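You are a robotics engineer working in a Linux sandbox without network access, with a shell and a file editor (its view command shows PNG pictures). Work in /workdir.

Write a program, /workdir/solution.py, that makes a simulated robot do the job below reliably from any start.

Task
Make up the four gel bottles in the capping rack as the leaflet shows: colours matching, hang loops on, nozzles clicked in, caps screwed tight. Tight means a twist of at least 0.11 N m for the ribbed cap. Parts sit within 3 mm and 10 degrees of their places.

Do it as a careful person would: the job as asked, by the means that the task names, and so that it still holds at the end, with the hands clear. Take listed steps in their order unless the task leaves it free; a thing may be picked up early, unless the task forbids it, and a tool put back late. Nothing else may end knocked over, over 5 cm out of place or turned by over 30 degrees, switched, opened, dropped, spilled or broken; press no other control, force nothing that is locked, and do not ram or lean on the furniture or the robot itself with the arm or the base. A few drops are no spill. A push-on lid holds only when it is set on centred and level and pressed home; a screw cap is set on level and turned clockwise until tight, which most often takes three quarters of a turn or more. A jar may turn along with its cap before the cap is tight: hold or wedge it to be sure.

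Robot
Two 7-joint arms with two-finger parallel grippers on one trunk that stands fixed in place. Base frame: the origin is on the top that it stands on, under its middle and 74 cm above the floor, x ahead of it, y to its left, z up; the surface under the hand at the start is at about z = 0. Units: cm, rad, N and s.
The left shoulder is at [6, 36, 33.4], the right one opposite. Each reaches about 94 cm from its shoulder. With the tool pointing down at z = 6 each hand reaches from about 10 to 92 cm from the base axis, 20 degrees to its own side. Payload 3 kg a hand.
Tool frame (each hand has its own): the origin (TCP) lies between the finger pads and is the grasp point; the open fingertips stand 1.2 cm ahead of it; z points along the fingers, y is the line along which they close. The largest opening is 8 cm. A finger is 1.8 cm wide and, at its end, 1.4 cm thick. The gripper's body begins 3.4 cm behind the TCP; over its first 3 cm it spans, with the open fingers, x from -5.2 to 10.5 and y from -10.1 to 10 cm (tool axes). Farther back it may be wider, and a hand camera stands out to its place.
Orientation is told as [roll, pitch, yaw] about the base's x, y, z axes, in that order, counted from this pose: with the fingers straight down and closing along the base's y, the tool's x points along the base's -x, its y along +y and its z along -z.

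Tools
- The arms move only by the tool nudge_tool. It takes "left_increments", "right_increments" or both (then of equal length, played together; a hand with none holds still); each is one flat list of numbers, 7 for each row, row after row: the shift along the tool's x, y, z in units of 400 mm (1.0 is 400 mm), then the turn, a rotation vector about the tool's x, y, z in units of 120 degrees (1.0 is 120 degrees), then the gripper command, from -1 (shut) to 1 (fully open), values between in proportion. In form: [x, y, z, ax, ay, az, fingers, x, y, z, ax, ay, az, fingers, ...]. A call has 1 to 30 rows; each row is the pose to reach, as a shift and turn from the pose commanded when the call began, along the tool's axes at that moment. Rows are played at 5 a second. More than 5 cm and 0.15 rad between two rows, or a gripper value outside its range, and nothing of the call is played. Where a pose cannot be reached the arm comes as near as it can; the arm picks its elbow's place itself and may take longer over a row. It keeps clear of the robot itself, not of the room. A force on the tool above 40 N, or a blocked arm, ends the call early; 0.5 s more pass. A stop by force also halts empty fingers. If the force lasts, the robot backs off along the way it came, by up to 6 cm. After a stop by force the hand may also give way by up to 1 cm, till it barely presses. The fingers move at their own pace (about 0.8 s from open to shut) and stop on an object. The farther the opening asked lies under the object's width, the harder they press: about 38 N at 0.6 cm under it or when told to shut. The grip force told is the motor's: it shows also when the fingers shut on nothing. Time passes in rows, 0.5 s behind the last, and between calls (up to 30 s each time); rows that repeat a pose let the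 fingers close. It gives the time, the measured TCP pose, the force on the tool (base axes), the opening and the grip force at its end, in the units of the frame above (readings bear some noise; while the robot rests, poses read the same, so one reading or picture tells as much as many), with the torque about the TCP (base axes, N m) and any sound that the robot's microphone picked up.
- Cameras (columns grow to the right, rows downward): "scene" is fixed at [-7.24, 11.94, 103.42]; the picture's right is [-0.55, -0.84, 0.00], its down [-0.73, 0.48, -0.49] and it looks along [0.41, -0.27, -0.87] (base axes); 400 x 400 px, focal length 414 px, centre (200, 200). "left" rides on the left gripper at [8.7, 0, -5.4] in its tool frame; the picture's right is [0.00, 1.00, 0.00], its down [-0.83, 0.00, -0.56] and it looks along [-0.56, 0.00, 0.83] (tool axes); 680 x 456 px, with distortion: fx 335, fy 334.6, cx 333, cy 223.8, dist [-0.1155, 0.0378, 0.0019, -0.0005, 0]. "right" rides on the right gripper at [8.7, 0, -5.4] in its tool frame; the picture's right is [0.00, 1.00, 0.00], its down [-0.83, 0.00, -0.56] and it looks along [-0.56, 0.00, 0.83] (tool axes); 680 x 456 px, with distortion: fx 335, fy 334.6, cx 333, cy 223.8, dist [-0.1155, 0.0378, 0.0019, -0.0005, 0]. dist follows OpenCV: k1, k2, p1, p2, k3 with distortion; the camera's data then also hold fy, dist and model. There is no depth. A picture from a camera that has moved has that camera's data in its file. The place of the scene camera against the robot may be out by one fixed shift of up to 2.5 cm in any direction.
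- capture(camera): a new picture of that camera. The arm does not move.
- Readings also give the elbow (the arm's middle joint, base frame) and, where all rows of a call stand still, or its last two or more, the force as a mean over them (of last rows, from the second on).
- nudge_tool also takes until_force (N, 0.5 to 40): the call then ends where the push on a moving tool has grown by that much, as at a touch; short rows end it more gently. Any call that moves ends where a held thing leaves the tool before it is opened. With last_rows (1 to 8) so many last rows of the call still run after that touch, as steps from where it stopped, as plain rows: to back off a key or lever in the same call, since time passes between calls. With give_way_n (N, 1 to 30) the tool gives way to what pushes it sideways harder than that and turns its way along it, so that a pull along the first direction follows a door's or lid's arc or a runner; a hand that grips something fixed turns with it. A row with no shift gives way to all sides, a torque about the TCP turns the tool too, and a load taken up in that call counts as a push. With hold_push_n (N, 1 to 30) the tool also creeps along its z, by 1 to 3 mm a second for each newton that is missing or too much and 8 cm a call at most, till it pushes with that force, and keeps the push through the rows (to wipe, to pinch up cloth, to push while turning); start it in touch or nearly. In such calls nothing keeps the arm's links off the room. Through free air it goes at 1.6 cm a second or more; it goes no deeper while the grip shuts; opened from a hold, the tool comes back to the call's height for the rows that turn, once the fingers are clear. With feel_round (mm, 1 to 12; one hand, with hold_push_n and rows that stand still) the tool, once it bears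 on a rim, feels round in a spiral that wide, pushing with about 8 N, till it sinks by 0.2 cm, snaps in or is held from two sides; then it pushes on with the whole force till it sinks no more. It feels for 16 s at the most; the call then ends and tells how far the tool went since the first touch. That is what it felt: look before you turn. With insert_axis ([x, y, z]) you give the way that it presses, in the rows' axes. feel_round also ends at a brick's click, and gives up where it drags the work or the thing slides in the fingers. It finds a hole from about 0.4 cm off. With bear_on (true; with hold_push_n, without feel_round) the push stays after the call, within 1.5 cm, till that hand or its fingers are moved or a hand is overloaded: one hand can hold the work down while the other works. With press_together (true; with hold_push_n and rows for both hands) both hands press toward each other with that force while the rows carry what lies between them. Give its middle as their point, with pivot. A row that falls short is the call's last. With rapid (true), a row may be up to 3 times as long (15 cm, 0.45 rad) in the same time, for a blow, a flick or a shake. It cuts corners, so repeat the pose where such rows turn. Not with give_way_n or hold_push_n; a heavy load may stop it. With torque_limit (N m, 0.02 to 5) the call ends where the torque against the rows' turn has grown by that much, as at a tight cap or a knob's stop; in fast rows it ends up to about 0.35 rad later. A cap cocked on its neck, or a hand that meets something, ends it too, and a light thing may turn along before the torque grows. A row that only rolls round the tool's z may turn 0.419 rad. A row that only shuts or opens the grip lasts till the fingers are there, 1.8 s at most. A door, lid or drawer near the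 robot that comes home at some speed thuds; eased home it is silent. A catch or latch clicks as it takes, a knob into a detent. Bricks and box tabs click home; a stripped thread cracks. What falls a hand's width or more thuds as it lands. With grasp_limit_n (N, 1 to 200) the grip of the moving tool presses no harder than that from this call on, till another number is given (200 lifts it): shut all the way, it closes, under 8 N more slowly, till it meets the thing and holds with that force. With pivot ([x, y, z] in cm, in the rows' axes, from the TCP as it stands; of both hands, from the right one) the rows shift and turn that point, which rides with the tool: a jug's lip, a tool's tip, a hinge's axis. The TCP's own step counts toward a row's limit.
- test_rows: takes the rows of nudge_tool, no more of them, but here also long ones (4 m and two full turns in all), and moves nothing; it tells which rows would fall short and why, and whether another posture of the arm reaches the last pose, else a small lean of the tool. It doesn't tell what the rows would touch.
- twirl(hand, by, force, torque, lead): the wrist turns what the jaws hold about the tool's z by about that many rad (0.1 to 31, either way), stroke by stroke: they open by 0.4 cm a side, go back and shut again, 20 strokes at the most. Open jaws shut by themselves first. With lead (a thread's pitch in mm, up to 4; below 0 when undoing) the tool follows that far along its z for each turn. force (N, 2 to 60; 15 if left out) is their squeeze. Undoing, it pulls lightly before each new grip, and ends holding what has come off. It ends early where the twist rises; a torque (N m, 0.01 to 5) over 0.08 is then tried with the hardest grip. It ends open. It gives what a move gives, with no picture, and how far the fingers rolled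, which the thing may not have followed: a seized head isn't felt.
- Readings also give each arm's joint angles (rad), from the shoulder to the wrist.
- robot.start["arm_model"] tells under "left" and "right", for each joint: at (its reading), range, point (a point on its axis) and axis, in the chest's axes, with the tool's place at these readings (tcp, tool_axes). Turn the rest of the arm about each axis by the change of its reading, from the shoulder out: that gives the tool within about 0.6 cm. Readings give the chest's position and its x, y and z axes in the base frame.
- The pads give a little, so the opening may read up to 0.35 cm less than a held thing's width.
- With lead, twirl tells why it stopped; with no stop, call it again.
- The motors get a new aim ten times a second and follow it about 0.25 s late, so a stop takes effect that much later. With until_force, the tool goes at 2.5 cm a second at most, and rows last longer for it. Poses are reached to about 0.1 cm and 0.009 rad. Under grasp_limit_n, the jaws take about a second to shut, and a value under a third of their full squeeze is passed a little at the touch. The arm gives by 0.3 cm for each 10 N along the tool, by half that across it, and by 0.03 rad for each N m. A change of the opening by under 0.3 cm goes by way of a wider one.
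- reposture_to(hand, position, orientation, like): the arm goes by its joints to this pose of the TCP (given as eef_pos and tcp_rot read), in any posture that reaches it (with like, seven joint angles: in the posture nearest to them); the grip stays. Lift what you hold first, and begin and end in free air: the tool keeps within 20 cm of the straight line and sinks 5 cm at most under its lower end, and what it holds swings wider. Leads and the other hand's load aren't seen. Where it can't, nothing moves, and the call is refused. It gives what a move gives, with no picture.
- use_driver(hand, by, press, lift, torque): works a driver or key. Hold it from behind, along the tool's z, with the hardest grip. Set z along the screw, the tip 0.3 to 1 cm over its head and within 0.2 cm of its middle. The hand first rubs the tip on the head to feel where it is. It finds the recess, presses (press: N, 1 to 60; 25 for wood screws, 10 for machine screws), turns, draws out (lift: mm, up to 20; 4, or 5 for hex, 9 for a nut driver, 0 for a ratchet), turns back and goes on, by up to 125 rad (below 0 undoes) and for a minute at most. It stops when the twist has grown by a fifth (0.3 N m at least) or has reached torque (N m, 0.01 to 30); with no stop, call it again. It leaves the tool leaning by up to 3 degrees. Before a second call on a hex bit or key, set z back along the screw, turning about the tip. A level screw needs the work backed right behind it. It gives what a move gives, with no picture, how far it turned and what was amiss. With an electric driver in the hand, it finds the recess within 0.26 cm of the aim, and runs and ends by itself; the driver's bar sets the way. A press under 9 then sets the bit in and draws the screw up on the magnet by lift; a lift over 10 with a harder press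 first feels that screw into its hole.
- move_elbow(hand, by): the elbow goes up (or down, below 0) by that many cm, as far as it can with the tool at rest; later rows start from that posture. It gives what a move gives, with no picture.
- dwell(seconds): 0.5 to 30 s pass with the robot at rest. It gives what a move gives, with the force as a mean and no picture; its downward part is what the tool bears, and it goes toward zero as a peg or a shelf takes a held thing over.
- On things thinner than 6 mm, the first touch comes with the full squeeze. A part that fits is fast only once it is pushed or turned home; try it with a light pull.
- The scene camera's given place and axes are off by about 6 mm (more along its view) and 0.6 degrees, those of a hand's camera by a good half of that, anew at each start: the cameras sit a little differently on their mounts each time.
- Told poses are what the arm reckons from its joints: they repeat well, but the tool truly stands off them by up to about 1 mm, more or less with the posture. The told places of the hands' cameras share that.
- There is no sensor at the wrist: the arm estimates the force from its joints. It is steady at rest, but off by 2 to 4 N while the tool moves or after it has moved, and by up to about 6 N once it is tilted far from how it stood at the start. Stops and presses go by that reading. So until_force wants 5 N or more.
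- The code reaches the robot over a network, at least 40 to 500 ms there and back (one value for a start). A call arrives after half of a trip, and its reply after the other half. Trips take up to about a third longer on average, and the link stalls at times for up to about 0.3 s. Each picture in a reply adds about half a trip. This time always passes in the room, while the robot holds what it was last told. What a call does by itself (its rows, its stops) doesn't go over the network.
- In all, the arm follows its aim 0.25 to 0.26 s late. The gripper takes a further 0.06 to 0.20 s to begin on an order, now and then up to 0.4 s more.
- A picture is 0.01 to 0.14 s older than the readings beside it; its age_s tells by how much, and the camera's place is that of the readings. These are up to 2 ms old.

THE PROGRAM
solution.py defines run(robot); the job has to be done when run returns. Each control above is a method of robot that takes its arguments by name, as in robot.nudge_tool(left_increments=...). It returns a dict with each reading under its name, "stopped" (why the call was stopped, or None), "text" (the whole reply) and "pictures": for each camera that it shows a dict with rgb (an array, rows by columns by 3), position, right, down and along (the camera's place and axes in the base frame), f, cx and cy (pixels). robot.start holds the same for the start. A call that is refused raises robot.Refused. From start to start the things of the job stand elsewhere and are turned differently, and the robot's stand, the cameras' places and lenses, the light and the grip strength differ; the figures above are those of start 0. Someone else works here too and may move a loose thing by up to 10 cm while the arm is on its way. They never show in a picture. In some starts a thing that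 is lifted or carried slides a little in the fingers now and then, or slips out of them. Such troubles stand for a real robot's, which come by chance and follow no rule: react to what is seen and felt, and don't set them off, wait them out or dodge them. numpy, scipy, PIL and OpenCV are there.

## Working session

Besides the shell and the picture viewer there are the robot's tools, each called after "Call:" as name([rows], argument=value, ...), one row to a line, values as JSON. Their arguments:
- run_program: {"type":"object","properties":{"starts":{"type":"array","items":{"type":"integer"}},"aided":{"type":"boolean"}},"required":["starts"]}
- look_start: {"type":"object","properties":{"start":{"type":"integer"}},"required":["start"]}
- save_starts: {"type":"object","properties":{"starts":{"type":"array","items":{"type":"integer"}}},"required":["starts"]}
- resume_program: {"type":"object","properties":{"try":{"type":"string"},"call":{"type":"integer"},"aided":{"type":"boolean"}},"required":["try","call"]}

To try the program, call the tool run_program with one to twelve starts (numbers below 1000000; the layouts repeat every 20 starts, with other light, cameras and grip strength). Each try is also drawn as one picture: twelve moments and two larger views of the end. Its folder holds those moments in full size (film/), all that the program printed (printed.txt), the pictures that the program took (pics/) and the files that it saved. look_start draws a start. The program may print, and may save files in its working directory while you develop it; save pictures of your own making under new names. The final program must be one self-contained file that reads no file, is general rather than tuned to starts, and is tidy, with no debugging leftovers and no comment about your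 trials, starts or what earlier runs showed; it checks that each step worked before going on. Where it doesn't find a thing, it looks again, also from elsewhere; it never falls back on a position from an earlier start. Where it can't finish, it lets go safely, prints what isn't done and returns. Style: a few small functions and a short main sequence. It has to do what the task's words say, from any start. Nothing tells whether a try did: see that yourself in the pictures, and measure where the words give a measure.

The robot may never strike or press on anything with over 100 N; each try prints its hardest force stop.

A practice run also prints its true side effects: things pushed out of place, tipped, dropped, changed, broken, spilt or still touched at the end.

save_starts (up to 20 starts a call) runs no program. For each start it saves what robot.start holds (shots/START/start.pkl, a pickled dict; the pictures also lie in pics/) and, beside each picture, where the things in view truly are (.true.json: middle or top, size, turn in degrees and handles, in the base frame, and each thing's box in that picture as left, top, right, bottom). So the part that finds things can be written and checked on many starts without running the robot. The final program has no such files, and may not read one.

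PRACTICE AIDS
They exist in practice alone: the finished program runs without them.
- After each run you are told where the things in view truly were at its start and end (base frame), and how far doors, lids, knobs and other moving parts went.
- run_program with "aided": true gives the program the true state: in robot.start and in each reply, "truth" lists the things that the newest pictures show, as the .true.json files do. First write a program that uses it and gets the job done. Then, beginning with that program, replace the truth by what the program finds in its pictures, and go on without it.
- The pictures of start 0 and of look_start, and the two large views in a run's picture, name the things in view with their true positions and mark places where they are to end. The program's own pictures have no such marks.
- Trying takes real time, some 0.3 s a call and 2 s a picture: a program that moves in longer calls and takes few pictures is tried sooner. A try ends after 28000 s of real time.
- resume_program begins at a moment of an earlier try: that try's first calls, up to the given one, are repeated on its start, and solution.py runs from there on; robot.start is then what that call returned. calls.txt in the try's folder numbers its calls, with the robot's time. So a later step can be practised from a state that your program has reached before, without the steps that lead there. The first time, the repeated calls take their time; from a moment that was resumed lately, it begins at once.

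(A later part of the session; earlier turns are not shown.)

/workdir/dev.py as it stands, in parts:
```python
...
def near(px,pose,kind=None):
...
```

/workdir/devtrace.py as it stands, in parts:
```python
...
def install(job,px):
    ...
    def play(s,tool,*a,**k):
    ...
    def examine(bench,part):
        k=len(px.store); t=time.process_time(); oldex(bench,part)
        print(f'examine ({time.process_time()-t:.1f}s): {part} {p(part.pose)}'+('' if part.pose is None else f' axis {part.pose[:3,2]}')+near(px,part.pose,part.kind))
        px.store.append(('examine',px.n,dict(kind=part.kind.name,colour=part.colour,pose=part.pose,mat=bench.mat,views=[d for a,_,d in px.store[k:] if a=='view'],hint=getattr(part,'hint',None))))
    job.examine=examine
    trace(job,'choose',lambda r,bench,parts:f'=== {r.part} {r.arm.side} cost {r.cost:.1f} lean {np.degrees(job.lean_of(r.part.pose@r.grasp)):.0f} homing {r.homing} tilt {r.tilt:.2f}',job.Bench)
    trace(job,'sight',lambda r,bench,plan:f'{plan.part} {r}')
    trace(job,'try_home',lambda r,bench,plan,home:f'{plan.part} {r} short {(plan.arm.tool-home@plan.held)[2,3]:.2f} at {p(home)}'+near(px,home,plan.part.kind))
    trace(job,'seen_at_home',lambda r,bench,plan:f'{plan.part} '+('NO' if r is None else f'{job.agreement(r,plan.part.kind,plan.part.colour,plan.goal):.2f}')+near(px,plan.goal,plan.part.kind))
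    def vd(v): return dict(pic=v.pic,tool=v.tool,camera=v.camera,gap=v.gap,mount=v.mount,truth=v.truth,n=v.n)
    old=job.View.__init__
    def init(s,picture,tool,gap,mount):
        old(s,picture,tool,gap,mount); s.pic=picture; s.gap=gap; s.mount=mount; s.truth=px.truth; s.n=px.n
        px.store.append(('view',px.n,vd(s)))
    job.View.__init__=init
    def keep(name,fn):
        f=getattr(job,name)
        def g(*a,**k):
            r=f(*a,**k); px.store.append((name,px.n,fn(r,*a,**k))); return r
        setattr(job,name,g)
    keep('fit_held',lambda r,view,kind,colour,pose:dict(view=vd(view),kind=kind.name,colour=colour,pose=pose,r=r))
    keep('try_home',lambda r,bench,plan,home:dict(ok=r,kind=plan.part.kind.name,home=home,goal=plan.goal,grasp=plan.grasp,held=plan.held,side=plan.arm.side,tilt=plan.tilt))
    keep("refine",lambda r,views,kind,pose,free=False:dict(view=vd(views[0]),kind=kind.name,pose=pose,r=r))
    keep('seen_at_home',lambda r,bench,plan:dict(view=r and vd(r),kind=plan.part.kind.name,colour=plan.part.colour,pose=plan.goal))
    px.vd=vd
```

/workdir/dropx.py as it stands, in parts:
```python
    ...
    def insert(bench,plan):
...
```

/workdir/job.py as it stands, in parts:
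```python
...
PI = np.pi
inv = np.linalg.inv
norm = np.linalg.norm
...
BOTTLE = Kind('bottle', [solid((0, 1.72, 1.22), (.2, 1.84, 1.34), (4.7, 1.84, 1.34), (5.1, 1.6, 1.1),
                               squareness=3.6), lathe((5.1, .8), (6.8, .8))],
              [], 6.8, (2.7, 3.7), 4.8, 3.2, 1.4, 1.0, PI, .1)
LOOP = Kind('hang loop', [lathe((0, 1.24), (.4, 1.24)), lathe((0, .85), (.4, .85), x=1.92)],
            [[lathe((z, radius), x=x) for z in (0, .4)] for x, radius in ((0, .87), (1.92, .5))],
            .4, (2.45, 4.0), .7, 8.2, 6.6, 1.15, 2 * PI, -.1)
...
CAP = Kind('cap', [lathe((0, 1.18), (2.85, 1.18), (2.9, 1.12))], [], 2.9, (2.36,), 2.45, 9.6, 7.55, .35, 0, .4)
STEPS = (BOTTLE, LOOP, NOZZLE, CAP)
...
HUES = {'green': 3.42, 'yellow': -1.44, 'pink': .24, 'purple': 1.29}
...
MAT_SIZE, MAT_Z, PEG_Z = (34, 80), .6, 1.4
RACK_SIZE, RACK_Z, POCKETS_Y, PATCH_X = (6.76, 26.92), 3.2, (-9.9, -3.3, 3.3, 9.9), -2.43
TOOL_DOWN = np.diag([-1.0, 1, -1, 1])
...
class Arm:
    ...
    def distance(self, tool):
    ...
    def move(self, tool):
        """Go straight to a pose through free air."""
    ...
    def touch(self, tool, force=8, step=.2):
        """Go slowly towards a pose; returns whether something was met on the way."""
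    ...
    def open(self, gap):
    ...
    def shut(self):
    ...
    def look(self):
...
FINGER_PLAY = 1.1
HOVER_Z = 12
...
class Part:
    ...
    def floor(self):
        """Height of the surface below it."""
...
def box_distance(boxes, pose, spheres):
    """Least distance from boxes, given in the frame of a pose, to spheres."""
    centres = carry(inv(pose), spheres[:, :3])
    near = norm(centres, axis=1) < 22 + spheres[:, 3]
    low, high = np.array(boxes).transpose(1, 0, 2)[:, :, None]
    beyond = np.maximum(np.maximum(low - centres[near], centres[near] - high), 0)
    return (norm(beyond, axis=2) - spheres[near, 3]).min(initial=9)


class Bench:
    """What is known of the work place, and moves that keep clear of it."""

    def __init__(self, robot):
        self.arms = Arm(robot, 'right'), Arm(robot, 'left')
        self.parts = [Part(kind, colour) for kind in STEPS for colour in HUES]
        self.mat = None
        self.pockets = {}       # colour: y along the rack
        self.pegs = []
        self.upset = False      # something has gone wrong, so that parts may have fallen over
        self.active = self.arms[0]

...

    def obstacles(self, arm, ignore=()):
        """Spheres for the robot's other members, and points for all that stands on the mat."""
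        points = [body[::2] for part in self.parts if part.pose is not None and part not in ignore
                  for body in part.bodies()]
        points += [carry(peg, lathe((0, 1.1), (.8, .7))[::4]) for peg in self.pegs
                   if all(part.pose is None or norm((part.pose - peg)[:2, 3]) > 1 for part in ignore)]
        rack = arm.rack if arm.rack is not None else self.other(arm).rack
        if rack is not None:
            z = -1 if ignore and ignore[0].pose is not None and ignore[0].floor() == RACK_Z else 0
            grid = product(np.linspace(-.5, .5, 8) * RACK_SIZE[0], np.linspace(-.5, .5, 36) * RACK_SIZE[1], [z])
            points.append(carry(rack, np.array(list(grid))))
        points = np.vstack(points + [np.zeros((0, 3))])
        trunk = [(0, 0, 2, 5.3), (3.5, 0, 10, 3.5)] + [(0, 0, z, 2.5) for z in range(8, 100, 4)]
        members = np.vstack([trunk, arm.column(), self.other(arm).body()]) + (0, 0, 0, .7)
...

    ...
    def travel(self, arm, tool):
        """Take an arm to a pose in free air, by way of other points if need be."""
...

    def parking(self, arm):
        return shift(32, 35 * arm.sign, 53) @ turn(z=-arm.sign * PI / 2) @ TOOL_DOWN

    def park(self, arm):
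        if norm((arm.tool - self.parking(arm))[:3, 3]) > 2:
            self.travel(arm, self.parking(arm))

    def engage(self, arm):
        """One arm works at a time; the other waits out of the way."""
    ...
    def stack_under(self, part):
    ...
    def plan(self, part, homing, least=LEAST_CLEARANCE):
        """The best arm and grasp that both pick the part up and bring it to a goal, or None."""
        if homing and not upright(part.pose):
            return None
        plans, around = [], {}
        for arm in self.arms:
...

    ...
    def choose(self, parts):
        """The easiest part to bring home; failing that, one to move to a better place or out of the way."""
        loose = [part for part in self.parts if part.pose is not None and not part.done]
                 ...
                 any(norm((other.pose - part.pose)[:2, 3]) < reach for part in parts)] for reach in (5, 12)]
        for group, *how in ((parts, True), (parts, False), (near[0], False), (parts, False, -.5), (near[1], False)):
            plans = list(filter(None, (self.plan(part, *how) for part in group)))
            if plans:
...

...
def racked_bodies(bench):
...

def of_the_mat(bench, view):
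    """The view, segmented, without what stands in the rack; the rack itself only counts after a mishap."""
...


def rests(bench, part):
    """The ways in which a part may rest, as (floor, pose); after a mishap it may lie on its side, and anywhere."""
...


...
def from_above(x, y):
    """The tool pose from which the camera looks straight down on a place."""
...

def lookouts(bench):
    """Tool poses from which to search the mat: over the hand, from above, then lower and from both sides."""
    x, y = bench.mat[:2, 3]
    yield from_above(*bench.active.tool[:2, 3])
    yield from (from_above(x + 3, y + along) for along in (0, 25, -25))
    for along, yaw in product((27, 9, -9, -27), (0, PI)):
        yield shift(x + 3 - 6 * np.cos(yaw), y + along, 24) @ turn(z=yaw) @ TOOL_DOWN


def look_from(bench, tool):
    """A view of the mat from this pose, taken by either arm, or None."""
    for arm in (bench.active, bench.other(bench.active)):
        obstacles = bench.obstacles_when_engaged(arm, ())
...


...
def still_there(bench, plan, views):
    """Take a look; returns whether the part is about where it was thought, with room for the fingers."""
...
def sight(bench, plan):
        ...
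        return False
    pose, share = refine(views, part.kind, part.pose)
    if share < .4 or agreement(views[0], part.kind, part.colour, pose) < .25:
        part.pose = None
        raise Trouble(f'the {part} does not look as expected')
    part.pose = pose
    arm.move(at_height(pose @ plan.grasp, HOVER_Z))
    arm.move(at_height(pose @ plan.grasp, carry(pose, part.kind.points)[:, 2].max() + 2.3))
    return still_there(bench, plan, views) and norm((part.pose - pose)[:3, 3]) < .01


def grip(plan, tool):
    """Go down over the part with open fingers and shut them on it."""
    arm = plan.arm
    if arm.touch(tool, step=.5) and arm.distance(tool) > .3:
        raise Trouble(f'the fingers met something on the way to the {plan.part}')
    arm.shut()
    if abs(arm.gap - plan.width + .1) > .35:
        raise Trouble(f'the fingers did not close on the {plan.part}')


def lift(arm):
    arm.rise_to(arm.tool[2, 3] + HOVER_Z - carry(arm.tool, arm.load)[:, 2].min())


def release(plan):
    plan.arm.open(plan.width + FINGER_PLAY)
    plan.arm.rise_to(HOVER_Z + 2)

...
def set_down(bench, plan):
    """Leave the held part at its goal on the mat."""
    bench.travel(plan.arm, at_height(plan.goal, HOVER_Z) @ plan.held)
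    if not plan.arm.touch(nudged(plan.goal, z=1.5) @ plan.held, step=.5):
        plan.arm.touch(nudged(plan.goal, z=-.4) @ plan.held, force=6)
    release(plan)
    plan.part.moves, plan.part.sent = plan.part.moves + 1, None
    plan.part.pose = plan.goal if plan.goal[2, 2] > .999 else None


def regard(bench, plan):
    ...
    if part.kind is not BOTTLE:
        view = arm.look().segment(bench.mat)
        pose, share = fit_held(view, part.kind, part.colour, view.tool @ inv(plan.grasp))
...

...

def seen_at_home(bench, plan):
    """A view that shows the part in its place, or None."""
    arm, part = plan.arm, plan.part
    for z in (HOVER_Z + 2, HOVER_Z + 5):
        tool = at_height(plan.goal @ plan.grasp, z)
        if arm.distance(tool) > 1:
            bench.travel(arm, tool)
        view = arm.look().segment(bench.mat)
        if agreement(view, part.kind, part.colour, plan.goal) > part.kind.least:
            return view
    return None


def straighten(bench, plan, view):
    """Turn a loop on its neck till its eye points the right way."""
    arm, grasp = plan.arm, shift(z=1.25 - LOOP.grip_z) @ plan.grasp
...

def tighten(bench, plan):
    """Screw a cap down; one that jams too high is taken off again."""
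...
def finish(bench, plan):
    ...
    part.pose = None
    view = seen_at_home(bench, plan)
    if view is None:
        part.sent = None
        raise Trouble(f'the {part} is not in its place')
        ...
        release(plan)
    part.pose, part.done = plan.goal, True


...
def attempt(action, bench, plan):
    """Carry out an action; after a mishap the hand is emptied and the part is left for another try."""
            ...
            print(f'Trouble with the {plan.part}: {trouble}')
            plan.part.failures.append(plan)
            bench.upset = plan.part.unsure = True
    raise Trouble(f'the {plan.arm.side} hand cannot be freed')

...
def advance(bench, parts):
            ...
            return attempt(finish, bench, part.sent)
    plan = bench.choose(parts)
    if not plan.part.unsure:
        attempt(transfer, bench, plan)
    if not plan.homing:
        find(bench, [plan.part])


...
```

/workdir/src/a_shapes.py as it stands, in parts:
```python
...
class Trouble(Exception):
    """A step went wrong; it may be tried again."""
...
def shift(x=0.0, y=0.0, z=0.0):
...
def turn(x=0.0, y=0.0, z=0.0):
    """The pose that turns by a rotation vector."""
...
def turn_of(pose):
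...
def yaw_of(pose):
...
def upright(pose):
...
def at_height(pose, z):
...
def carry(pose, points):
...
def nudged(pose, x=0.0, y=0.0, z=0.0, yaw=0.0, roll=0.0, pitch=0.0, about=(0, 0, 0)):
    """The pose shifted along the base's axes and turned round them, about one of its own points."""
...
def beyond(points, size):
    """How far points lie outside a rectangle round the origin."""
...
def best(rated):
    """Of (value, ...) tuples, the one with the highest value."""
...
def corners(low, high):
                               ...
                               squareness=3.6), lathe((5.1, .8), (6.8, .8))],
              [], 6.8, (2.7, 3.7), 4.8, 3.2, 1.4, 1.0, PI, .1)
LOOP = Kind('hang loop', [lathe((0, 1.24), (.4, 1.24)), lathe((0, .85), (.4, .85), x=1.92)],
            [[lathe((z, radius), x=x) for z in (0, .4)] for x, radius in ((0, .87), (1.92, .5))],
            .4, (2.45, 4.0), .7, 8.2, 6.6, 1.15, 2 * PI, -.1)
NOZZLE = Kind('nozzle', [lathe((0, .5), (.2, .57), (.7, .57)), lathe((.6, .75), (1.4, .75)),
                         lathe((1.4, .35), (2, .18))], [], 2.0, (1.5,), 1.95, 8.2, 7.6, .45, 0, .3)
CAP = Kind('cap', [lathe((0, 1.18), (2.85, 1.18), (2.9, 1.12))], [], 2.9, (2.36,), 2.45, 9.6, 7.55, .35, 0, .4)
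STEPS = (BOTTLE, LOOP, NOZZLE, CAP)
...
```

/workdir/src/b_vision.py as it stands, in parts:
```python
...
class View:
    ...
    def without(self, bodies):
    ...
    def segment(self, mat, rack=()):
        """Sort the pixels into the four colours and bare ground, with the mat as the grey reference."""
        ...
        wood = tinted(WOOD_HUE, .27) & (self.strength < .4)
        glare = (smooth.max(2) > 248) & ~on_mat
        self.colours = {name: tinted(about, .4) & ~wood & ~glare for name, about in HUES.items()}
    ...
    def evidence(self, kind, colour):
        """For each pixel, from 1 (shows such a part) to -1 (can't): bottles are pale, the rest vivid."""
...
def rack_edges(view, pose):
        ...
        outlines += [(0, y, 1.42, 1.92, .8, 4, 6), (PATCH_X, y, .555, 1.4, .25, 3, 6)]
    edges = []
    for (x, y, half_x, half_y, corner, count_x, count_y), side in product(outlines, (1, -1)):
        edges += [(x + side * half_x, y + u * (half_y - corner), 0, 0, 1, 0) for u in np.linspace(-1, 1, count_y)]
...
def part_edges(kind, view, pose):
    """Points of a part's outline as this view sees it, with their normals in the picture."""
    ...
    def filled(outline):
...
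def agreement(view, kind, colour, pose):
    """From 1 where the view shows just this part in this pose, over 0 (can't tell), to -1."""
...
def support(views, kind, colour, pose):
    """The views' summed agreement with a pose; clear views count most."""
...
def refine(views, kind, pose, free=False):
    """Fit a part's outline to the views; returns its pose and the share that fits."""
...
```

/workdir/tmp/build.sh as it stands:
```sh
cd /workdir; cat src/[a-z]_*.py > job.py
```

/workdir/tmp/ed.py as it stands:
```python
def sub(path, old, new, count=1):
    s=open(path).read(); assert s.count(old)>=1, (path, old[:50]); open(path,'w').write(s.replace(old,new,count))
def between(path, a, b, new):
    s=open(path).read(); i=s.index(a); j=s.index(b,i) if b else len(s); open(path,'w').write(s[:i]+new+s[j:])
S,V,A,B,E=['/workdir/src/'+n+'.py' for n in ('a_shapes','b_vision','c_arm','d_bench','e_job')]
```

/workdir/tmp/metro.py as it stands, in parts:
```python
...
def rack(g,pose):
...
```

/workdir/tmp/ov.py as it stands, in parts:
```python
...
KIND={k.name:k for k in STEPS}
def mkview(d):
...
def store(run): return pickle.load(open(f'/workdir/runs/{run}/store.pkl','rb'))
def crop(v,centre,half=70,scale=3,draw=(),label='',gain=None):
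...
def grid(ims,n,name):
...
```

```bash
cd /workdir; python3 tmp/sm.py 031_start14 DROP 32; echo; python3 tmp/sm.py 031_start10 '^!pink bottle' 24
```

```text
75 DROP #75 yellow bottle 2 -> ([1.2, 1.1, 6.6], 0)
78 update: yellow bottle [31.5 7.9 3.2] yaw 92.9 zz 1 | [31.6, 7.8, 6.6] yaw 90.0 tilt 0
87 examine: yellow bottle [31.6 7.8 3.2] yaw 90.2 zz 1 axis [0. 0. 1.] | [31.6, 7.8, 6.6] yaw 90.0 tilt 0
87 choose: yellow bottle left cost 1.8 lean 9 homing True
90 !yellow bottle: the yellow bottle does not look as expected
101 update: yellow bottle [31.5 7.7 3.2] yaw 69.9 zz 1 | [31.6, 7.8, 6.6] yaw 90.0 tilt 0
112 examine: yellow bottle [30.6 5.6 2.4] yaw 109.1 zz 0 axis [-0.3 0.9 0.] | [30.1, 8.9, 6.6] yaw 96.0 tilt 0
112 choose: pink bottle left cost 7.9 lean -26 homing True
126 try_home: pink bottle True short -0.0 at [30.3 0.0 1.4] yaw 90.1 zz 1 | [30.4, 0.1, 4.8] yaw -90.0 tilt 0
131 seen_at_home: pink bottle NO | [30.4, 0.1, 4.8] yaw -90.0 tilt 0
131 !pink bottle: the pink bottle is not in its place
153 choose: yellow bottle right cost 9.5 lean 50 homing False
157 !yellow bottle: the yellow bottle does not look as expected
160 update: yellow bottle [30.1 9.0 3.2] yaw 90.0 zz 1 | [30.1, 8.9, 6.6] yaw 96.0 tilt 0
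169 examine: yellow bottle [30.1 8.9 3.2] yaw 97.4 zz 1 axis [0. 0. 1.] | [30.1, 8.9, 6.6] yaw 96.0 tilt 0
191 choose: yellow bottle left cost 5.8 lean 9 homing True
205 try_home: yellow bottle True short -0.0 at [30.3 6.6 1.4] yaw 90.1 zz 1 | [30.4, 6.7, 4.8] yaw 90.0 tilt 0
208 seen_at_home: yellow bottle 0.4 | [30.4, 6.7, 4.8] yaw 90.0 tilt 0
230 Giving up: no part of this step can be reached
232 Not done: pink bottle, green loop, yellow loop, pink loop, purple hang

40 !pink bottle: the pink bottle has rolled over in the fingers
44 update: pink bottle [21.6 -5.1 0.6] yaw 20.1 zz 1 | [21.7, -5.2, 4.0] yaw 15.0 tilt 0
52 examine: pink bottle [21.7 -5.2 0.6] yaw 17.8 zz 1 axis [0. 0. 1.] | [21.7, -5.2, 4.0] yaw 15.0 tilt 0
52 choose: green bottle right cost 1.0 lean 0 homing True
69 DROP #69 green bottle 3 -> ([1.9, 2.4, 6.6], 0)
72 update: green bottle [32.2 10.7 3.2] yaw 96.0 zz 1 | [32.2, 10.7, 6.6] yaw 90.0 tilt 0
81 examine: green bottle [32.2 10.6 3.2] yaw 89.5 zz 1 axis [0. 0. 1.] | [32.2, 10.7, 6.6] yaw 90.0 tilt 0
81 choose: pink bottle left cost 1.0 lean 0 homing True
83 !pink bottle: the pink bottle does not look as expected
86 update: pink bottle [21.6 -5.2 0.6] yaw 12.0 zz 1 | [21.7, -5.2, 4.0] yaw 15.0 tilt 0
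94 examine: pink bottle [21.7 -5.2 0.6] yaw 18.0 zz 1 axis [0. 0. 1.] | [21.7, -5.2, 4.0] yaw 15.0 tilt 0
94 choose: green bottle left cost 1.8 lean 9 homing True
107 try_home: green bottle True short -0.1 at [30.4 8.3 1.5] yaw 90.0 zz 1 | [30.4, 8.3, 4.8] yaw 90.0 tilt 0
110 seen_at_home: green bottle 0.4 | [30.4, 8.3, 4.8] yaw 90.0 tilt 0
110 choose: purple bottle left cost 1.8 lean 9 homing True
123 try_home: purple bottle True short -0.0 at [30.4 -11.4 1.4] yaw 89.9 zz 1 | [30.4, -11.5, 4.8] yaw -88.0 tilt 0
126 seen_at_home: purple bottle 0.3 | [30.4, -11.5, 4.8] yaw -88.0 tilt 0
126 choose: pink bottle right cost 2.8 lean 9 homing True
140 try_home: pink bottle True short -0.0 at [30.3 -4.9 1.4] yaw 90.1 zz 1 | [30.4, -5.0, 4.8] yaw 90.0 tilt 1
143 seen_at_home: pink bottle 0.4 | [30.4, -4.9, 4.8] yaw 90.0 tilt 0
143 choose: yellow bottle right cost 9.3 lean -26 homing True
157 try_home: yellow bottle True short 0.0 at [30.4 1.6 1.4] yaw 90.2 zz 1 | [30.4, 1.7, 4.8] yaw 89.0 tilt 0
162 seen_at_home: yellow bottle NO | [30.4, 1.7, 4.8] yaw 89.0 tilt 0
162 !yellow bottle: the yellow bottle is not in its place
```

```bash
cd /workdir; python3 tmp/sm.py 031_start10 'DROP.*purple nozzle' 14; echo; python3 tmp/sm.py 031_start1 'DROP.*pink' 8;  echo; python3 tmp/sm.py 031_start1 'DROP.*purple' 6; echo; python3 tmp/sm.py 031_start1 'DROP.*green loop' 7; python3 tmp/lg.py 031_start1 "^!green" 5 1 | cut -c1-170; echo;  python3 tmp/sm.py 031_start5 'DROP.*yellow cap' 8; grep -A12 Traceback runs/031_start10/log.txt | grep job.py
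```

```text
334 DROP #334 purple nozzle 3 -> ([-2.6, 0.7, 4.2], 0)
363 seen_at_home: purple nozzle NO | [27.8, -10.8, 4.2] yaw 100.0 tilt 0
363 !purple nozzle: the purple nozzle is not in its place
386 choose: pink nozzle left cost 1.6 lean 0 homing True
402 try_home: pink nozzle True short 0.1 at [30.4 -4.9 7.6] yaw 179.9 zz 1 | [30.5, -4.9, 8.8] yaw 133.0 tilt 0
405 seen_at_home: pink nozzle 0.7 | [30.4, -4.9, 8.6] yaw 133.0 tilt 1
428 choose: yellow nozzle right cost 1.8 lean -9 homing True
443 DROP #443 yellow nozzle 4 -> ([-10.8, -0.9, 1.3], 90)
446 update: yellow nozzle [19.7 1.5 1.3] yaw -94.0 zz 0 | [19.6, 0.8, 1.3] yaw -163.0 tilt 90
475 examine: yellow nozzle [19.9 -0.2 1.3] yaw 106.4 zz 0 axis [-0.2 0.9 0.] | [19.6, 0.8, 1.3] yaw -163.0 tilt 90
475 choose: green nozzle right cost 13.0 lean -0 homing False
478 update: purple nozzle [23.0 -14.8 1.3] yaw 45.0 zz 0 | [27.8, -10.8, 4.2] yaw 100.0 tilt 0
485 !green nozzle: stopped (right hand): the held thing left the tool; the comm
489 update: green nozzle [46.2 3.7 0.6] yaw 0.0 zz 1 | [46.2, 3.7, 1.6] yaw -172.0 tilt 0

160 DROP #160 pink loop 0 -> ([0.9, 0.3, 7.5], 42)
190 seen_at_home: pink loop NO | [31.3, -4.6, 7.5] yaw 20.0 tilt 42
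190 !pink loop: the pink loop is not in its place
213 choose: yellow loop left cost 2.5 lean 0 homing True tilt 0.5
232 try_home: yellow loop True short 0.5 at [30.3 1.7 6.6] yaw 4.0 zz 1 | [31.2, 1.8, 7.4] yaw 4.0 tilt 1
235 seen_at_home: yellow loop 0.3 | [31.2, 1.8, 6.8] yaw 7.0 tilt 0
258 choose: purple loop left cost 3.4 lean 0 homing True tilt 0.5
274 DROP #274 purple loop 4 -> ([0.5, -4.2, 1.7], 90)

274 DROP #274 purple loop 4 -> ([0.5, -4.2, 1.7], 90)
304 seen_at_home: purple loop NO | [30.9, -15.7, 1.7] yaw 6.0 tilt 90
304 !purple loop: the purple loop is not in its place
327 choose: green loop left cost 3.7 lean 9 homing True tilt 0.5
331 update: purple loop [30.2 -14.9 0.6] yaw -4.0 zz 1 | [30.9, -15.7, 1.7] yaw 6.0 tilt 90
334 update: purple loop [29.9 -15.6 1.4] yaw 4.0 zz 1 | [30.9, -15.7, 1.7] yaw 6.0 tilt 90

343 DROP #343 green loop 2 -> ([0.4, -3.4, 3.4], 180)
360 update: green loop [30.0 5.0 3.2] yaw -8.0 zz 1 | [30.8, 4.9, 3.4] yaw -4.0 tilt 180
366 update: purple loop None
377 examine: green loop [30.0 4.9 3.2] yaw -3.9 zz 1 axis [0. 0. 1.] | [30.8, 4.9, 3.4] yaw -4.0 tilt 180
377 choose: green loop right cost 6.0 lean 0 homing False
383 !green loop: stopped in row 3 (right hand): the force on the tool pass
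393 examine: green loop [30.1 4.9 3.2] yaw -3.7 zz 1 axis [0. 0. 1.] | [30.8, 4.9, 3.4] yaw -4.0 tilt 180
#379 r [31.96 -35.02 53.03] r[0.00 0.00 1.57] F[0.8 0.8 -2.0] gap 3.53 lag [-0.04 -0.02 0.03]
#380 repost r [36.31 4.55 12.5] r[-0.00 -0.00 -0.07] F[1.2 -0.8 -1.5] gap 3.53
refine : loop [30.11 4.94 3.2 ] yaw -3.8 share 0.80 | [30.8 4.9 3.4] yaw -4.0 tilt 180
#382 r [30.11 4.96 12.0] r[-0.00 -0.00 -0.07] F[0.8 1.1 -1.1] gap 3.53 lag [-0. 0.02 0. ]
#383 r [30.25 5.19 9.42] r[0.00 -0.00 -0.07] F[0.7 -0.2 1.3] gap 3.53 STOP the force on the tool passed its
!green loop: stopped in row 3 (right hand): the force on the tool pass
#384 r [30.19 5.12 13.95] r[0.00 -0.00 -0.07] F[1.0 -0.2 -1.1] gap 3.53 lag [-0.06 -0.07 -0.05]

539 DROP #539 yellow cap 0 -> ([0.2, 3.0, 6.5], 135)
542 update: yellow cap [32.0 0.0 1.7] yaw 180.0 zz 0 | [30.6, -0.3, 6.5] yaw 111.0 tilt 135
552 examine: yellow cap [28.8 1.3 1.7] yaw -115.6 zz -0 axis [-0.4 -0.9 -0.] | [30.6, -0.3, 6.5] yaw 111.0 tilt 135
552 choose: green cap left cost 4.3 lean 9 homing True tilt -0.1
554 update: yellow cap [33.6 -1.0 4.3] yaw 147.0 zz 0 | [30.6, -0.3, 6.5] yaw 111.0 tilt 135
566 try_home: green cap True short -0.0 at [30.4 3.2 7.5] yaw -165.1 zz 1 | [30.4, 3.3, 8.9] yaw -174.0 tilt 0
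569 seen_at_home: green cap 0.8 | [30.4, 3.3, 8.9] yaw -174.0 tilt 0
585 examine: yellow cap [31.7 -0.1 6.1] yaw 180.0 zz -1 axis [0. 0. -1.] | [30.9, -0.3, 6.5] yaw 108.0 tilt 134
  File "/workdir/job.py", line 1471, in run
  File "/workdir/job.py", line 1461, in do_step
  File "/workdir/job.py", line 1452, in advance
```

```bash
cd /workdir/tmp; cat > vw.py <<'EOF'
# vw.py kind colour run:n:x,y,z[,yaw] ... : crop with evidence
from ov import *
kind=[k for k in STEPS if sys.argv[1] in k.name][0]; ims=[]
for a in sys.argv[2:]:
    run,colour,n,p=a.split(':'); p=[float(x) for x in p.split(',')]; st=store(run)
    mat=[d['mat'] for name,_,d in st if name=='examine'][0]
    d=min([(abs(m-int(n)),m,d) for name,m,d in st if name=='view'],key=lambda t:t[:2])[2]; v=mkview(d).segment(mat)
    pose=shift(*p[:3])@turn(z=np.radians(p[3] if len(p)>3 else 0)); mid=carry(pose,kind.middle)
    ag=agreement(v,kind,colour,pose)
    ims.append(crop(v,mid,100,1.5 and 1,[(carry(pose,part_edges(kind,v,pose)[0])[::2],(0,0,255))],f'{run[-2:]} {d["n"]} {ag:.2f}',1.3))
    e=v.evidence(kind,colour); v.image=np.dstack([np.clip(-e,0,1),np.clip(e,0,1),1-v.shown])*255; ims.append(crop(v,mid,100,1))
grid(ims,6,'a.png')
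EOF
python3 vw.py bottle 031_start14:pink:129:30.4,.1,1.4,90 031_start14:pink:131:30.4,.1,1.4,90 031_start14:yellow:89:31.6,7.8,3.2,90 031_start10:yellow:160:30.4,1.7,1.4,90 031_start10:yellow:162:30.4,1.7,1.4,90 031_start10:pink:83:21.7,-5.2,.6,15;  cd ..; python3 tmp/lg.py 031_start10 "^!pink" 14 0 | cut -c1-150 | grep -v "^update"; grep -B3 "^!pink bottle: the pink bottle does" runs/031_start10/log.txt | cut -c1-150;  grep -B3 -m1 "^!yellow bottle: the yellow bottle does" runs/031_start14/log.txt | cut -c1-150
```

```text
choose : === pink bottle left cost 0.0 lean 0 homing True tilt 0.00
#28 l [43.2 26.46 31.69] r[0.00 0.59 0.00] F[0.8 -0.6 1.0] gap 3.78 lag [-0.02 -0.04 0.02]
#29 repost l [26.94 -3.5 12.51] r[-0.00 -0.00 0.33] F[0.2 0.2 -0.1] gap 3.78
refine : bottle [21.69 -5.23 0.6 ] yaw 15.0 share 0.77 | [21.7 -5.2 4.0] yaw 14.0 tilt 0
#31 l [21.64 -5.15 11.96] r[-0.00 -0.00 0.27] F[-0.1 -1.6 -0.8] gap 3.78 lag [-0.05 0.08 -0.04]
#32 l [21.66 -5.2 9.7] r[0.00 0.00 0.26] F[0.5 0.3 -0.3] gap 3.78 lag [-0.03 0.03 0. ]
sight : pink bottle True
#34 l [21.74 -5.25 5.38] r[0.00 0.00 0.26] F[-1.1 -0.3 1.0] gap 3.78 lag [ 0.05 -0.02 -0.02]
#35 l [21.73 -5.27 5.41] r[0.00 0.00 0.26] F[-1.3 -0.3 1.1] gap 2.61 lag [ 0.04 -0.04 0.01]
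#36 l [21.66 -5.16 16.83] r[0.00 0.00 0.26] F[-1.0 -0.9 -1.5] gap 2.61 ['heard: thud'] lag [-0.03 0.07 0.02]
#37 repost l [21.67 -5.17 16.78] r[0.00 0.00 0.26] F[-1.1 -0.9 -1.1] gap 0.0 STOP the held thing left the tool; th
#38 repost l [30.4 -4.91 16.77] r[-0.00 0.01 -1.57] F[-0.3 -0.7 -1.0] gap 0.0
fit_rack : [30.45 -1.62 3.26] yaw -0.0 d[ 0.02 -0.01 0.06] share 0.93
#40 l [30.47 -5.0 9.02] r[-0.00 0.01 -1.57] F[-0.3 -0.3 0.4] gap 0.0 lag [ 0.02 -0.06 0.01]
!pink bottle: the pink bottle has rolled over in the fingers
  #82 t174.6 repost l [21.72, -5.23, 12.43] rot[0.0, 0.0, -2.836] F[0.2, -0.5, -1.0] gap 3.78   
  #83 capture left
refine (0.0s): bottle [21.79 -5.16  0.6 ] yaw 13.3 zz 1.000 share 0.66 | true [21.7, -5.2, 4.0] yaw 15.0 tilt 0
!pink bottle: the pink bottle does not look as expected
  #89 t169.8 repost l [31.67, 0.95, 12.49] rot[-0.002, 0.155, -1.565] F[1.3, -0.7, 0.0] gap 3.84   
  #90 capture left
refine (0.0s): bottle [31.56  7.72  3.2 ] yaw 87.9 zz 1.000 share 0.68 | true [31.6, 7.8, 6.6] yaw 90.0 tilt 0
!yellow bottle: the yellow bottle does not look as expected
```

View /workdir/tmp/a.png

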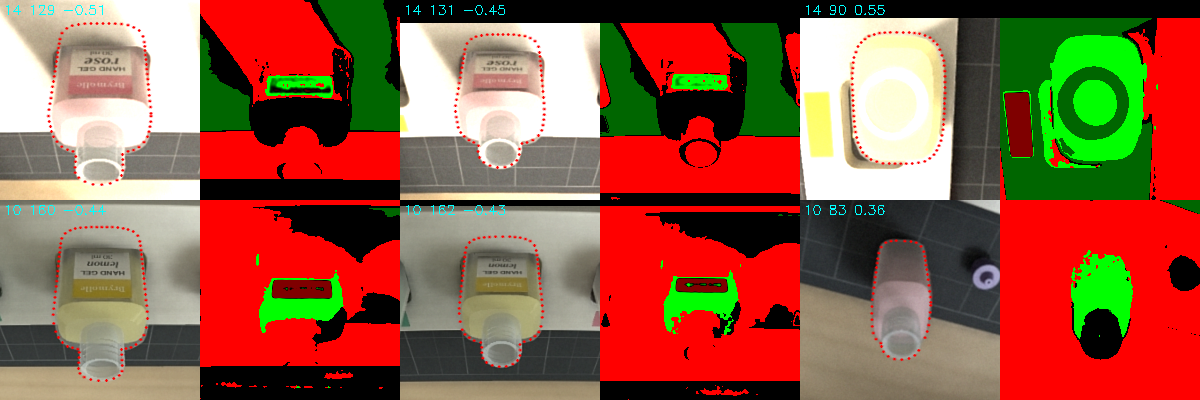

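```bash
cd /workdir/tmp; python3 - <<'EOF'
from ed import *
sub(V,"glare = (smooth.max(2) > 248) & ~on_mat","glare = (smooth.max(2) > 248) & ~on_mat & ~on_rack")
sub(V,'''    edges = []
    for group, inside in''','''    edges = [np.zeros(5)]   # weightless stand-in for a part that is out of view
    for group, inside in''')
between(B,"    beyond = np.maximum(np.maximum(low","\n\n\nclass Bench",'''    out = np.maximum(low - centres[near], centres[near] - high)
    return (norm(np.maximum(out, 0), axis=2) + np.minimum(out.max(2), 0) - spheres[near, 3]).min(initial=9)''')
sub(B,'"""Least distance from boxes, given in the frame of a pose, to spheres."""','"""Least distance from boxes, given in the frame of a pose, to spheres; below 0 where they overlap."""')
EOF
cd ..; sh tmp/build.sh; cd tmp; cat > th2.py <<'EOF'
from ov import *
import glob,collections
T=collections.defaultdict(list)
for run in sorted(glob.glob('/workdir/runs/027*')+glob.glob('/workdir/runs/031*')):
    run=run.split('/')[-1]; st=store(run); ok=None
    homes=[d['goal'] for name,n,d in st if name=='try_home' and d['kind']=='bottle']
    rk=np.array([homes[0][0,3],0]); ys=[h[1,3] for h in homes]; rk[1]=(max(ys)+min(ys))/2
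    mat=shift(rk[0]+5.5,rk[1],.6); block=[carry(shift(*rk,3.2), corners((-3.7, -13.8, MAT_Z - RACK_Z), (3.7, 13.8, 0)))]
    first=None; filled=[]
    for name,n,d in st:
        if name=='try_home': ok=d if d['ok'] else None
        elif name=='view' and ok:
            k=KIND[ok['kind']]; pose=ok['home']; y=pose[1,3]-rk[1]; colour=list(HUES)[int(np.argmin(abs(np.array(POCKETS_Y[::-1])-y)))]
            v=mkview(d).segment(mat,block); filled.append(round(y))
            def ev(k,pose):
                q,share=refine([v],k,pose); return round(agreement(v,k,colour,pose),2),round(share,2),round(norm((q-pose)[:3,3]),2),run[2:3]+run[9:],n
            T[k.name,1].append(ev(k,pose))
            if k is not CAP:
                k2=STEPS[STEPS.index(k)+1]; T[k2.name,0].append(ev(k2,shift(*pose[:2,3],k2.home_z)@turn(z=.07)))
            if k is BOTTLE:
                for dy in (6.6,-6.6):
                    if abs(y+dy)<11 and round(y+dy) not in filled: T[k.name,0].append(ev(k,nudged(pose,y=dy)))
            ok=None
for k,v in sorted(T.items()):
    a=np.array([x[:3] for x in v]); print(k,len(v),'agree',np.percentile(a[:,0],[0,5,50,95,100]),'share',np.percentile(a[:,1],[0,5,50,95,100]),'off',np.percentile(a[:,2],[0,5,50,95,100]))
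    s=sorted(v,key=lambda x:(x[0]+x[1])*(1 if k[1] else -1)); print('    ',[tuple(map(str,x)) for x in s[:2]])
EOF
python3 th2.py
```

```text
('bottle', 0) 36 agree [-0.49 -0.44 -0.3  -0.28 -0.21] share [0.26 0.32 0.42 0.56 0.59] off [0.06 0.1  0.2  0.69 1.  ]
     [('-0.3', '0.59', '0.14', '74', '61'), ('-0.3', '0.57', '0.16', '74', '45')]
('bottle', 1) 49 agree [0.17 0.26 0.39 0.53 0.62] share [0.43 0.46 0.57 0.69 0.74] off [0.   0.03 0.09 0.27 0.33]
     [('0.17', '0.5', '0.05', '713', '53'), ('0.27', '0.43', '0.24', '110', '160')]
('cap', 0) 37 agree [-0.46 -0.43 -0.36 -0.09 -0.02] share [0.27 0.31 0.37 0.45 0.47] off [0.01 0.05 0.17 0.4  0.45]
     [('-0.06', '0.36', '0.17', '719', '255'), ('-0.02', '0.31', '0.22', '711', '246')]
('cap', 1) 35 agree [0.71 0.73 0.79 0.85 0.86] share [0.5  0.56 0.69 0.74 0.75] off [0.01 0.02 0.07 0.17 0.28]
     [('0.78', '0.5', '0.19', '79', '396'), ('0.71', '0.61', '0.28', '74', '371')]
('hang loop', 0) 49 agree [-0.35 -0.3  -0.16  0.03  0.16] share [0.25 0.27 0.4  0.46 0.47] off [0.09 0.1  0.35 0.52 0.63]
     [('0.16', '0.37', '0.17', '110', '160'), ('0.13', '0.36', '0.46', '719', '62')]
('hang loop', 1) 42 agree [0.35 0.36 0.44 0.55 0.58] share [0.38 0.4  0.64 0.71 0.78] off [0.02 0.03 0.07 0.28 0.29]
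     [('0.38', '0.42', '0.28', '74', '155'), ('0.4', '0.4', '0.29', '15', '228')]
('nozzle', 0) 42 agree [-0.59 -0.49 -0.29 -0.07 -0.03] share [0.28 0.32 0.41 0.57 0.61] off [0.05 0.07 0.24 0.4  0.45]
     [('-0.03', '0.5', '0.05', '713', '154'), ('-0.14', '0.55', '0.22', '72', '129')]
('nozzle', 1) 37 agree [0.58 0.62 0.77 0.83 0.84] share [0.35 0.51 0.55 0.66 0.71] off [0.01 0.02 0.06 0.13 0.3 ]
     [('0.74', '0.35', '0.3', '719', '235'), ('0.58', '0.55', '0.1', '711', '246')]
```

```bash
cd /workdir/tmp; python3 - <<'EOF'
from ed import *
sub(S,"4.8, 3.2, 1.4, 1.0, PI, .1)","4.8, 3.2, 1.4, 1.0, PI, -.05)")
sub(S,"1.15, 2 * PI, -.1)","1.15, 2 * PI, .18)")
sub(S,".45, 0, .3)",".45, 0, .25)")
sub(S,".35, 0, .4)",".35, 0, .35)")
between(E,'def of_the_mat(','def rests(','''def rack_block(bench):
    return [carry(bench.arms[0].rack, corners((-3.7, -13.8, MAT_Z - RACK_Z), (3.7, 13.8, 0)))]


def segmented(bench, view):
    return view.segment(bench.mat, rack_block(bench))


def of_the_mat(bench, view):
    """The view, segmented, without what stands in the rack; the rack itself only counts after a mishap."""
    patches = [carry(bench.arms[0].rack, corners((PATCH_X - .55, y - 1.4, 0), (PATCH_X + .55, y + 1.4, 0)))
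               for y in POCKETS_Y]
    return segmented(bench, view.without(racked_bodies(bench) + (patches if bench.upset else rack_block(bench))))


''')
s=open(E).read().replace("arm.look().segment(bench.mat)","segmented(bench, arm.look())"); open(E,'w').write(s)
between(E,'def lookouts(','def look_from(','''def lookouts(bench):
    """Tool poses from which to search: over the hand, from above, then close round the rack and along the mat."""
    x, y = bench.mat[:2, 3]
    yield from_above(*bench.active.tool[:2, 3])
    yield from (from_above(x + 3, y + along) for along in (0, 25, -25))
    for along, yaw in product((8, 0, -8) * bench.upset, (0, PI)):
        yield bench.active.rack @ shift(0, along, 13) @ turn(z=yaw) @ TOOL_DOWN
    for along, yaw in product((27, 9, -9, -27), (0, PI)):
        yield shift(x + 3 - 6 * np.cos(yaw), y + along, 24) @ turn(z=yaw) @ TOOL_DOWN


''')
between(E,"    pose, share = refine(views, part.kind, part.pose)\n    if share < .4 or","def lift(",'''    pose, share = refine(views, part.kind, part.pose)
    if share > .4 and agreement(views[0], part.kind, part.colour, pose) > .12:
        part.pose = pose
    elif plan.homing:
        part.pose = None
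        raise Trouble(f'the {part} does not look as expected')
    measured = part.pose
    arm.move(at_height(measured @ plan.grasp, HOVER_Z))
    reach_down(plan, at_height(measured @ plan.grasp, carry(measured, part.kind.points)[:, 2].max() + 2.3))
    return still_there(bench, plan, views) and norm((part.pose - measured)[:3, 3]) < .01


def reach_down(plan, tool):
    if plan.arm.touch(tool, step=.5) and plan.arm.distance(tool) > .3:
        raise Trouble(f'the fingers did not get down to the {plan.part}')


def grip(plan, tool):
    """Go down over the part with open fingers and shut them on it; any hold will do to move it aside."""
    arm = plan.arm
    reach_down(plan, tool)
    arm.shut()
    if arm.gap < .5 or plan.homing and abs(arm.gap - plan.width + .1) > .35:
        raise Trouble(f'the fingers did not close on the {plan.part}')


''')
sub(E,"    plan.part.moves, plan.part.sent = plan.part.moves + 1, None\n    plan.part.pose = plan.goal if plan.goal[2, 2] > .999 else None\n",
"    part.pose, part.unsure, part.moves, part.sent = plan.goal, bench.upset, part.moves + 1, None\n")
sub(E,'''    """Leave the held part at its goal on the mat."""
    bench.travel(plan.arm, at_height(plan.goal, HOVER_Z) @ plan.held)
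    if not plan.arm.touch(nudged(plan.goal, z=1.5) @ plan.held, step=.5):
        plan.arm.touch(''','''    """Leave the held part at its goal on the mat."""
    arm, part = plan.arm, plan.part
    bench.travel(arm, at_height(plan.goal, HOVER_Z) @ plan.held)
    if not arm.touch(nudged(plan.goal, z=1.5) @ plan.held, step=.5):
        arm.touch(''')
sub(B,"        if homing and not upright(part.pose):\n","        if homing and (part.pose[2, 2] < .999 or part.floor() == RACK_Z):\n")
sub(B,'''        for group, *how in ((parts, True), (parts, False), (near[0], False), (parts, False, -.5), (near[1], False)):
''','''        on_rack = [part for part in loose if beyond(carry(inv(self.active.rack), part.pose[:3, 3]), RACK_SIZE) < 0]
        for group, *how in ((on_rack, False), (parts, True), (parts, False), (near[0], False), (parts, False, -.3),
                            (near[1], False)):
''')
sub(B,'"""The easiest part to bring home; failing that, one to move to a better place or out of the way."""','"""A part that has fallen on the rack, else the easiest to bring home, else one to move or clear away."""')
between(E,'def straighten(','def tighten(','''def straighten(bench, plan):
    """Turn a loop on its neck till its eye points the right way."""
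    arm, grasp = bench.engage(plan.arm), shift(z=1.25 - LOOP.grip_z) @ plan.grasp
    arm.open(plan.width + FINGER_PLAY)
    for _ in range(4):
        bench.approach(arm, at_height(plan.goal @ plan.grasp, HOVER_Z + 2))
        views = [segmented(bench, arm.look())]
        _, pose = best((support(views, LOOP, plan.part.colour, pose), pose)
                       for pose in (nudged(plan.goal, yaw=yaw) for yaw in np.arange(-15, 16) * .1))
        pose, share = refine(views, LOOP, pose)
        off = yaw_of(inv(plan.goal) @ pose)
        if share < .3 or abs(off) < .07:
            break
        arm.move(at_height(nudged(plan.goal, yaw=off) @ grasp, HOVER_Z))
        grip(plan, nudged(plan.goal, yaw=off) @ grasp)
        arm.play(plan.goal @ grasp)
        release(plan)
    plan.part.unsure = False


''')
sub(E,"        straighten(bench, plan, view)\n","        straighten(bench, plan)\n")
between(E,'def seen_at_home(','def straighten(','''def seen_at_home(bench, plan):
    """Whether the camera sees the part in its place."""
    arm, part = plan.arm, plan.part
    for z in (HOVER_Z + 2, HOVER_Z + 5):
        bench.approach(arm, at_height(plan.goal @ plan.grasp, z))
        if agreement(segmented(bench, arm.look()), part.kind, part.colour, plan.goal) > part.kind.least:
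            return True
    return False


''')
sub(E,"    view = seen_at_home(bench, plan)\n    if view is None:\n","    if not seen_at_home(bench, plan):\n")
sub(E,"    part.pose, part.done = plan.goal, True\n","    part.pose, part.done, part.unsure = plan.goal, True, False\n")
sub(B,'''    def parking(self, arm):''','''    def approach(self, arm, tool):
        """Travel to a pose unless the arm is about there."""
        if arm.distance(tool) > 1 or norm(turn_of(inv(arm.tool) @ tool)) > .7:
            self.travel(arm, tool)

    def parking(self, arm):''')
sub(B,'''        if norm((arm.tool - self.parking(arm))[:3, 3]) > 2:
            self.travel(arm, self.parking(arm))
''','''        self.approach(arm, self.parking(arm))
''')
sub(E,'''            plan.part.failures.append(plan)
            bench.upset = plan.part.unsure = True
''','''            bench.note_mishap(plan)
''')
sub(B,'''    def obstacles(self, arm, ignore=()):''','''    def note_mishap(self, plan):
        """From now on parts may have fallen over, and a falling part may have turned the loops in the rack."""
        plan.part.failures.append(plan)
        self.upset = plan.part.unsure = True
        for part in self.parts:
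            part.unsure |= part.done and part.kind is LOOP and plan.part.kind is not BOTTLE

    def obstacles(self, arm, ignore=()):''')
sub(E,'''    plan = bench.choose(parts)
    if not plan.part.unsure:
''','''    plan = bench.choose(parts)
    loops = [part for part in bench.stack_under(plan.part) if part.kind is LOOP and part.unsure]
    if plan.homing and plan.part.kind is CAP and loops:
        attempt(straighten, bench, loops[0].sent)
    elif not plan.part.unsure:
''')
EOF
cd ..; sh tmp/build.sh
python3 - <<'EOF'
import sys; sys.path.insert(0,'tmp')
from ed import *
sub('devtrace.py',"('NO' if r is None else f'{job.agreement(r,plan.part.kind,plan.part.colour,plan.goal):.2f}')","f'{r}'")
sub('devtrace.py',"view=r and vd(r),","ok=r,")
EOF
cat tmp/th.py
```

```text
from ov import *
import glob,time
def mat_of(run):
    s=int(run.split('start')[1])%20
    from data import data,truth,rackpos
    rk=rackpos(truth(data(s))); return shift(rk[0]+5.5,rk[1],.6)
if __name__=='__main__':
  ims=[]; E=[]
  for run in sorted(glob.glob('/workdir/runs/'+sys.argv[2]+'*')):
    run=run.split('/')[-1]; mat=mat_of(run)
    for name,n,d in store(run):
      if name=='fit_held' and sys.argv[1] in d['kind'] and d['pose'][2,3]>3 and d['view']['truth']:
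        v=mkview(d['view']).segment(mat); k=KIND[d['kind']]; pose=d['pose']; c=d['colour']
        r,share=fit_held(v,k,c,pose)
        ts=[t for t in d['view']['truth'] if 'centre' in t and k.name.split()[-1] in t['name']]
        if not ts: continue
        mid=carry(r,k.middle); t=min(ts,key=lambda t:norm(np.array(t['centre'])-mid)); e=mid-t['centre']; e0=carry(pose,k.middle)-t['centre']
        if t['tilt']>60: continue
        ey=(np.degrees(yaw_of(r))-t['yaw'])*(k is LOOP); et=np.degrees(np.arccos(min(r[2,2],1)))-t['tilt']
        E.append(np.r_[e,ey,et,e0])
        if share<.4 or abs(e).max()>.22 or abs(ey)>3 or abs(et)>5: 
            print(run[-7:],n,f'sh {share:.2f} err {e} yaw {ey:.1f} tilt {et:.0f} | before {e0}')
            ims.append(crop(v,mid,60,2,[(carry(r,part_edges(k,v,r)[0])[::3],(0,0,255))],f'{run[-2:]} {n}'))
  E=np.array(E); print(len(E),'median',np.median(E,0),'sd',E.std(0))
  if ims: grid(ims[:20],5,'a.png')
```

```bash
cd /workdir/tmp; cp th.py th3.py; sed -i 's/v=mkview(d\[.view.\]).segment(mat)/v=mkview(d["view"]).segment(mat,[carry(nudged(mat,-5.5,0,2.6), corners((-3.7, -13.8, MAT_Z - RACK_Z), (3.7, 13.8, 0)))])/' th3.py; for k in loop nozzle cap; do (echo old $k; python3 th.py $k 027 | tail -4 | cut -c1-170) > o1.txt & (echo new $k; python3 th3.py $k 027 | tail -4 | cut -c1-170) > o2.txt; wait; cat o1.txt o2.txt; done
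```

```text
old loop
_start9 117 sh 0.85 err [ 0.06 -0.   -0.23] yaw -0.4 tilt -0 | before [-0.01 -0.   -0.35]
32 median [ 0.01 -0.   -0.03  0.06 -0.39 -0.03 -0.02 -0.09] sd [0.06 0.04 0.07 1.03 0.34 0.07 0.05 0.08]
new loop
_start9 117 sh 0.85 err [ 0.06 -0.   -0.23] yaw -0.4 tilt -0 | before [-0.01 -0.   -0.35]
32 median [ 0.01 -0.   -0.03  0.06 -0.39 -0.03 -0.02 -0.09] sd [0.06 0.04 0.07 1.03 0.34 0.07 0.05 0.08]
old nozzle
_start4 226 sh 0.35 err [ 0.07 -0.02 -0.01] yaw 0.0 tilt -4 | before [ 0.08 -0.02 -0.01]
_start9 205 sh 0.63 err [-0.23 -0.07 -0.05] yaw -0.0 tilt 0 | before [-0.23 -0.07  0.06]
_start9 223 sh 0.53 err [-0.26 -0.11 -0.01] yaw -0.0 tilt -1 | before [-0.25 -0.11 -0.01]
32 median [-0.01 -0.02  0.    0.    0.1  -0.01 -0.02 -0.01] sd [0.08 0.05 0.05 0.   1.1  0.08 0.05 0.04]
new nozzle
_start4 226 sh 0.35 err [ 0.07 -0.02 -0.01] yaw 0.0 tilt -4 | before [ 0.08 -0.02 -0.01]
_start9 205 sh 0.63 err [-0.23 -0.07 -0.05] yaw -0.0 tilt 0 | before [-0.23 -0.07  0.06]
_start9 223 sh 0.53 err [-0.26 -0.11 -0.01] yaw -0.0 tilt -1 | before [-0.25 -0.11 -0.01]
32 median [-0.01 -0.02  0.    0.    0.1  -0.01 -0.02 -0.01] sd [0.08 0.05 0.05 0.   1.1  0.08 0.05 0.04]
old cap
_start4 347 sh 0.57 err [ 0.05  0.07 -1.  ] yaw 0.0 tilt 0 | before [0.03 0.07 0.  ]
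_start4 376 sh 0.41 err [-0.08  0.05 -0.45] yaw -0.0 tilt 0 | before [-0.11  0.03  0.  ]
_start8 331 sh 0.58 err [ 0.04 -0.09 -0.39] yaw 0.0 tilt 0 | before [ 0.03 -0.09  0.  ]
83 median [0.01 0.   0.01 0.   0.   0.   0.   0.  ] sd [0.06 0.06 0.32 0.   0.39 0.06 0.05 0.04]
new cap
_start4 347 sh 0.57 err [ 0.05  0.07 -1.  ] yaw 0.0 tilt 0 | before [0.03 0.07 0.  ]
_start4 376 sh 0.41 err [-0.08  0.05 -0.45] yaw -0.0 tilt 0 | before [-0.11  0.03  0.  ]
_start8 331 sh 0.58 err [ 0.04 -0.09 -0.39] yaw 0.0 tilt 0 | before [ 0.03 -0.09  0.  ]
83 median [0.01 0.   0.01 0.   0.   0.   0.   0.  ] sd [0.06 0.06 0.32 0.   0.39 0.06 0.05 0.04]
```

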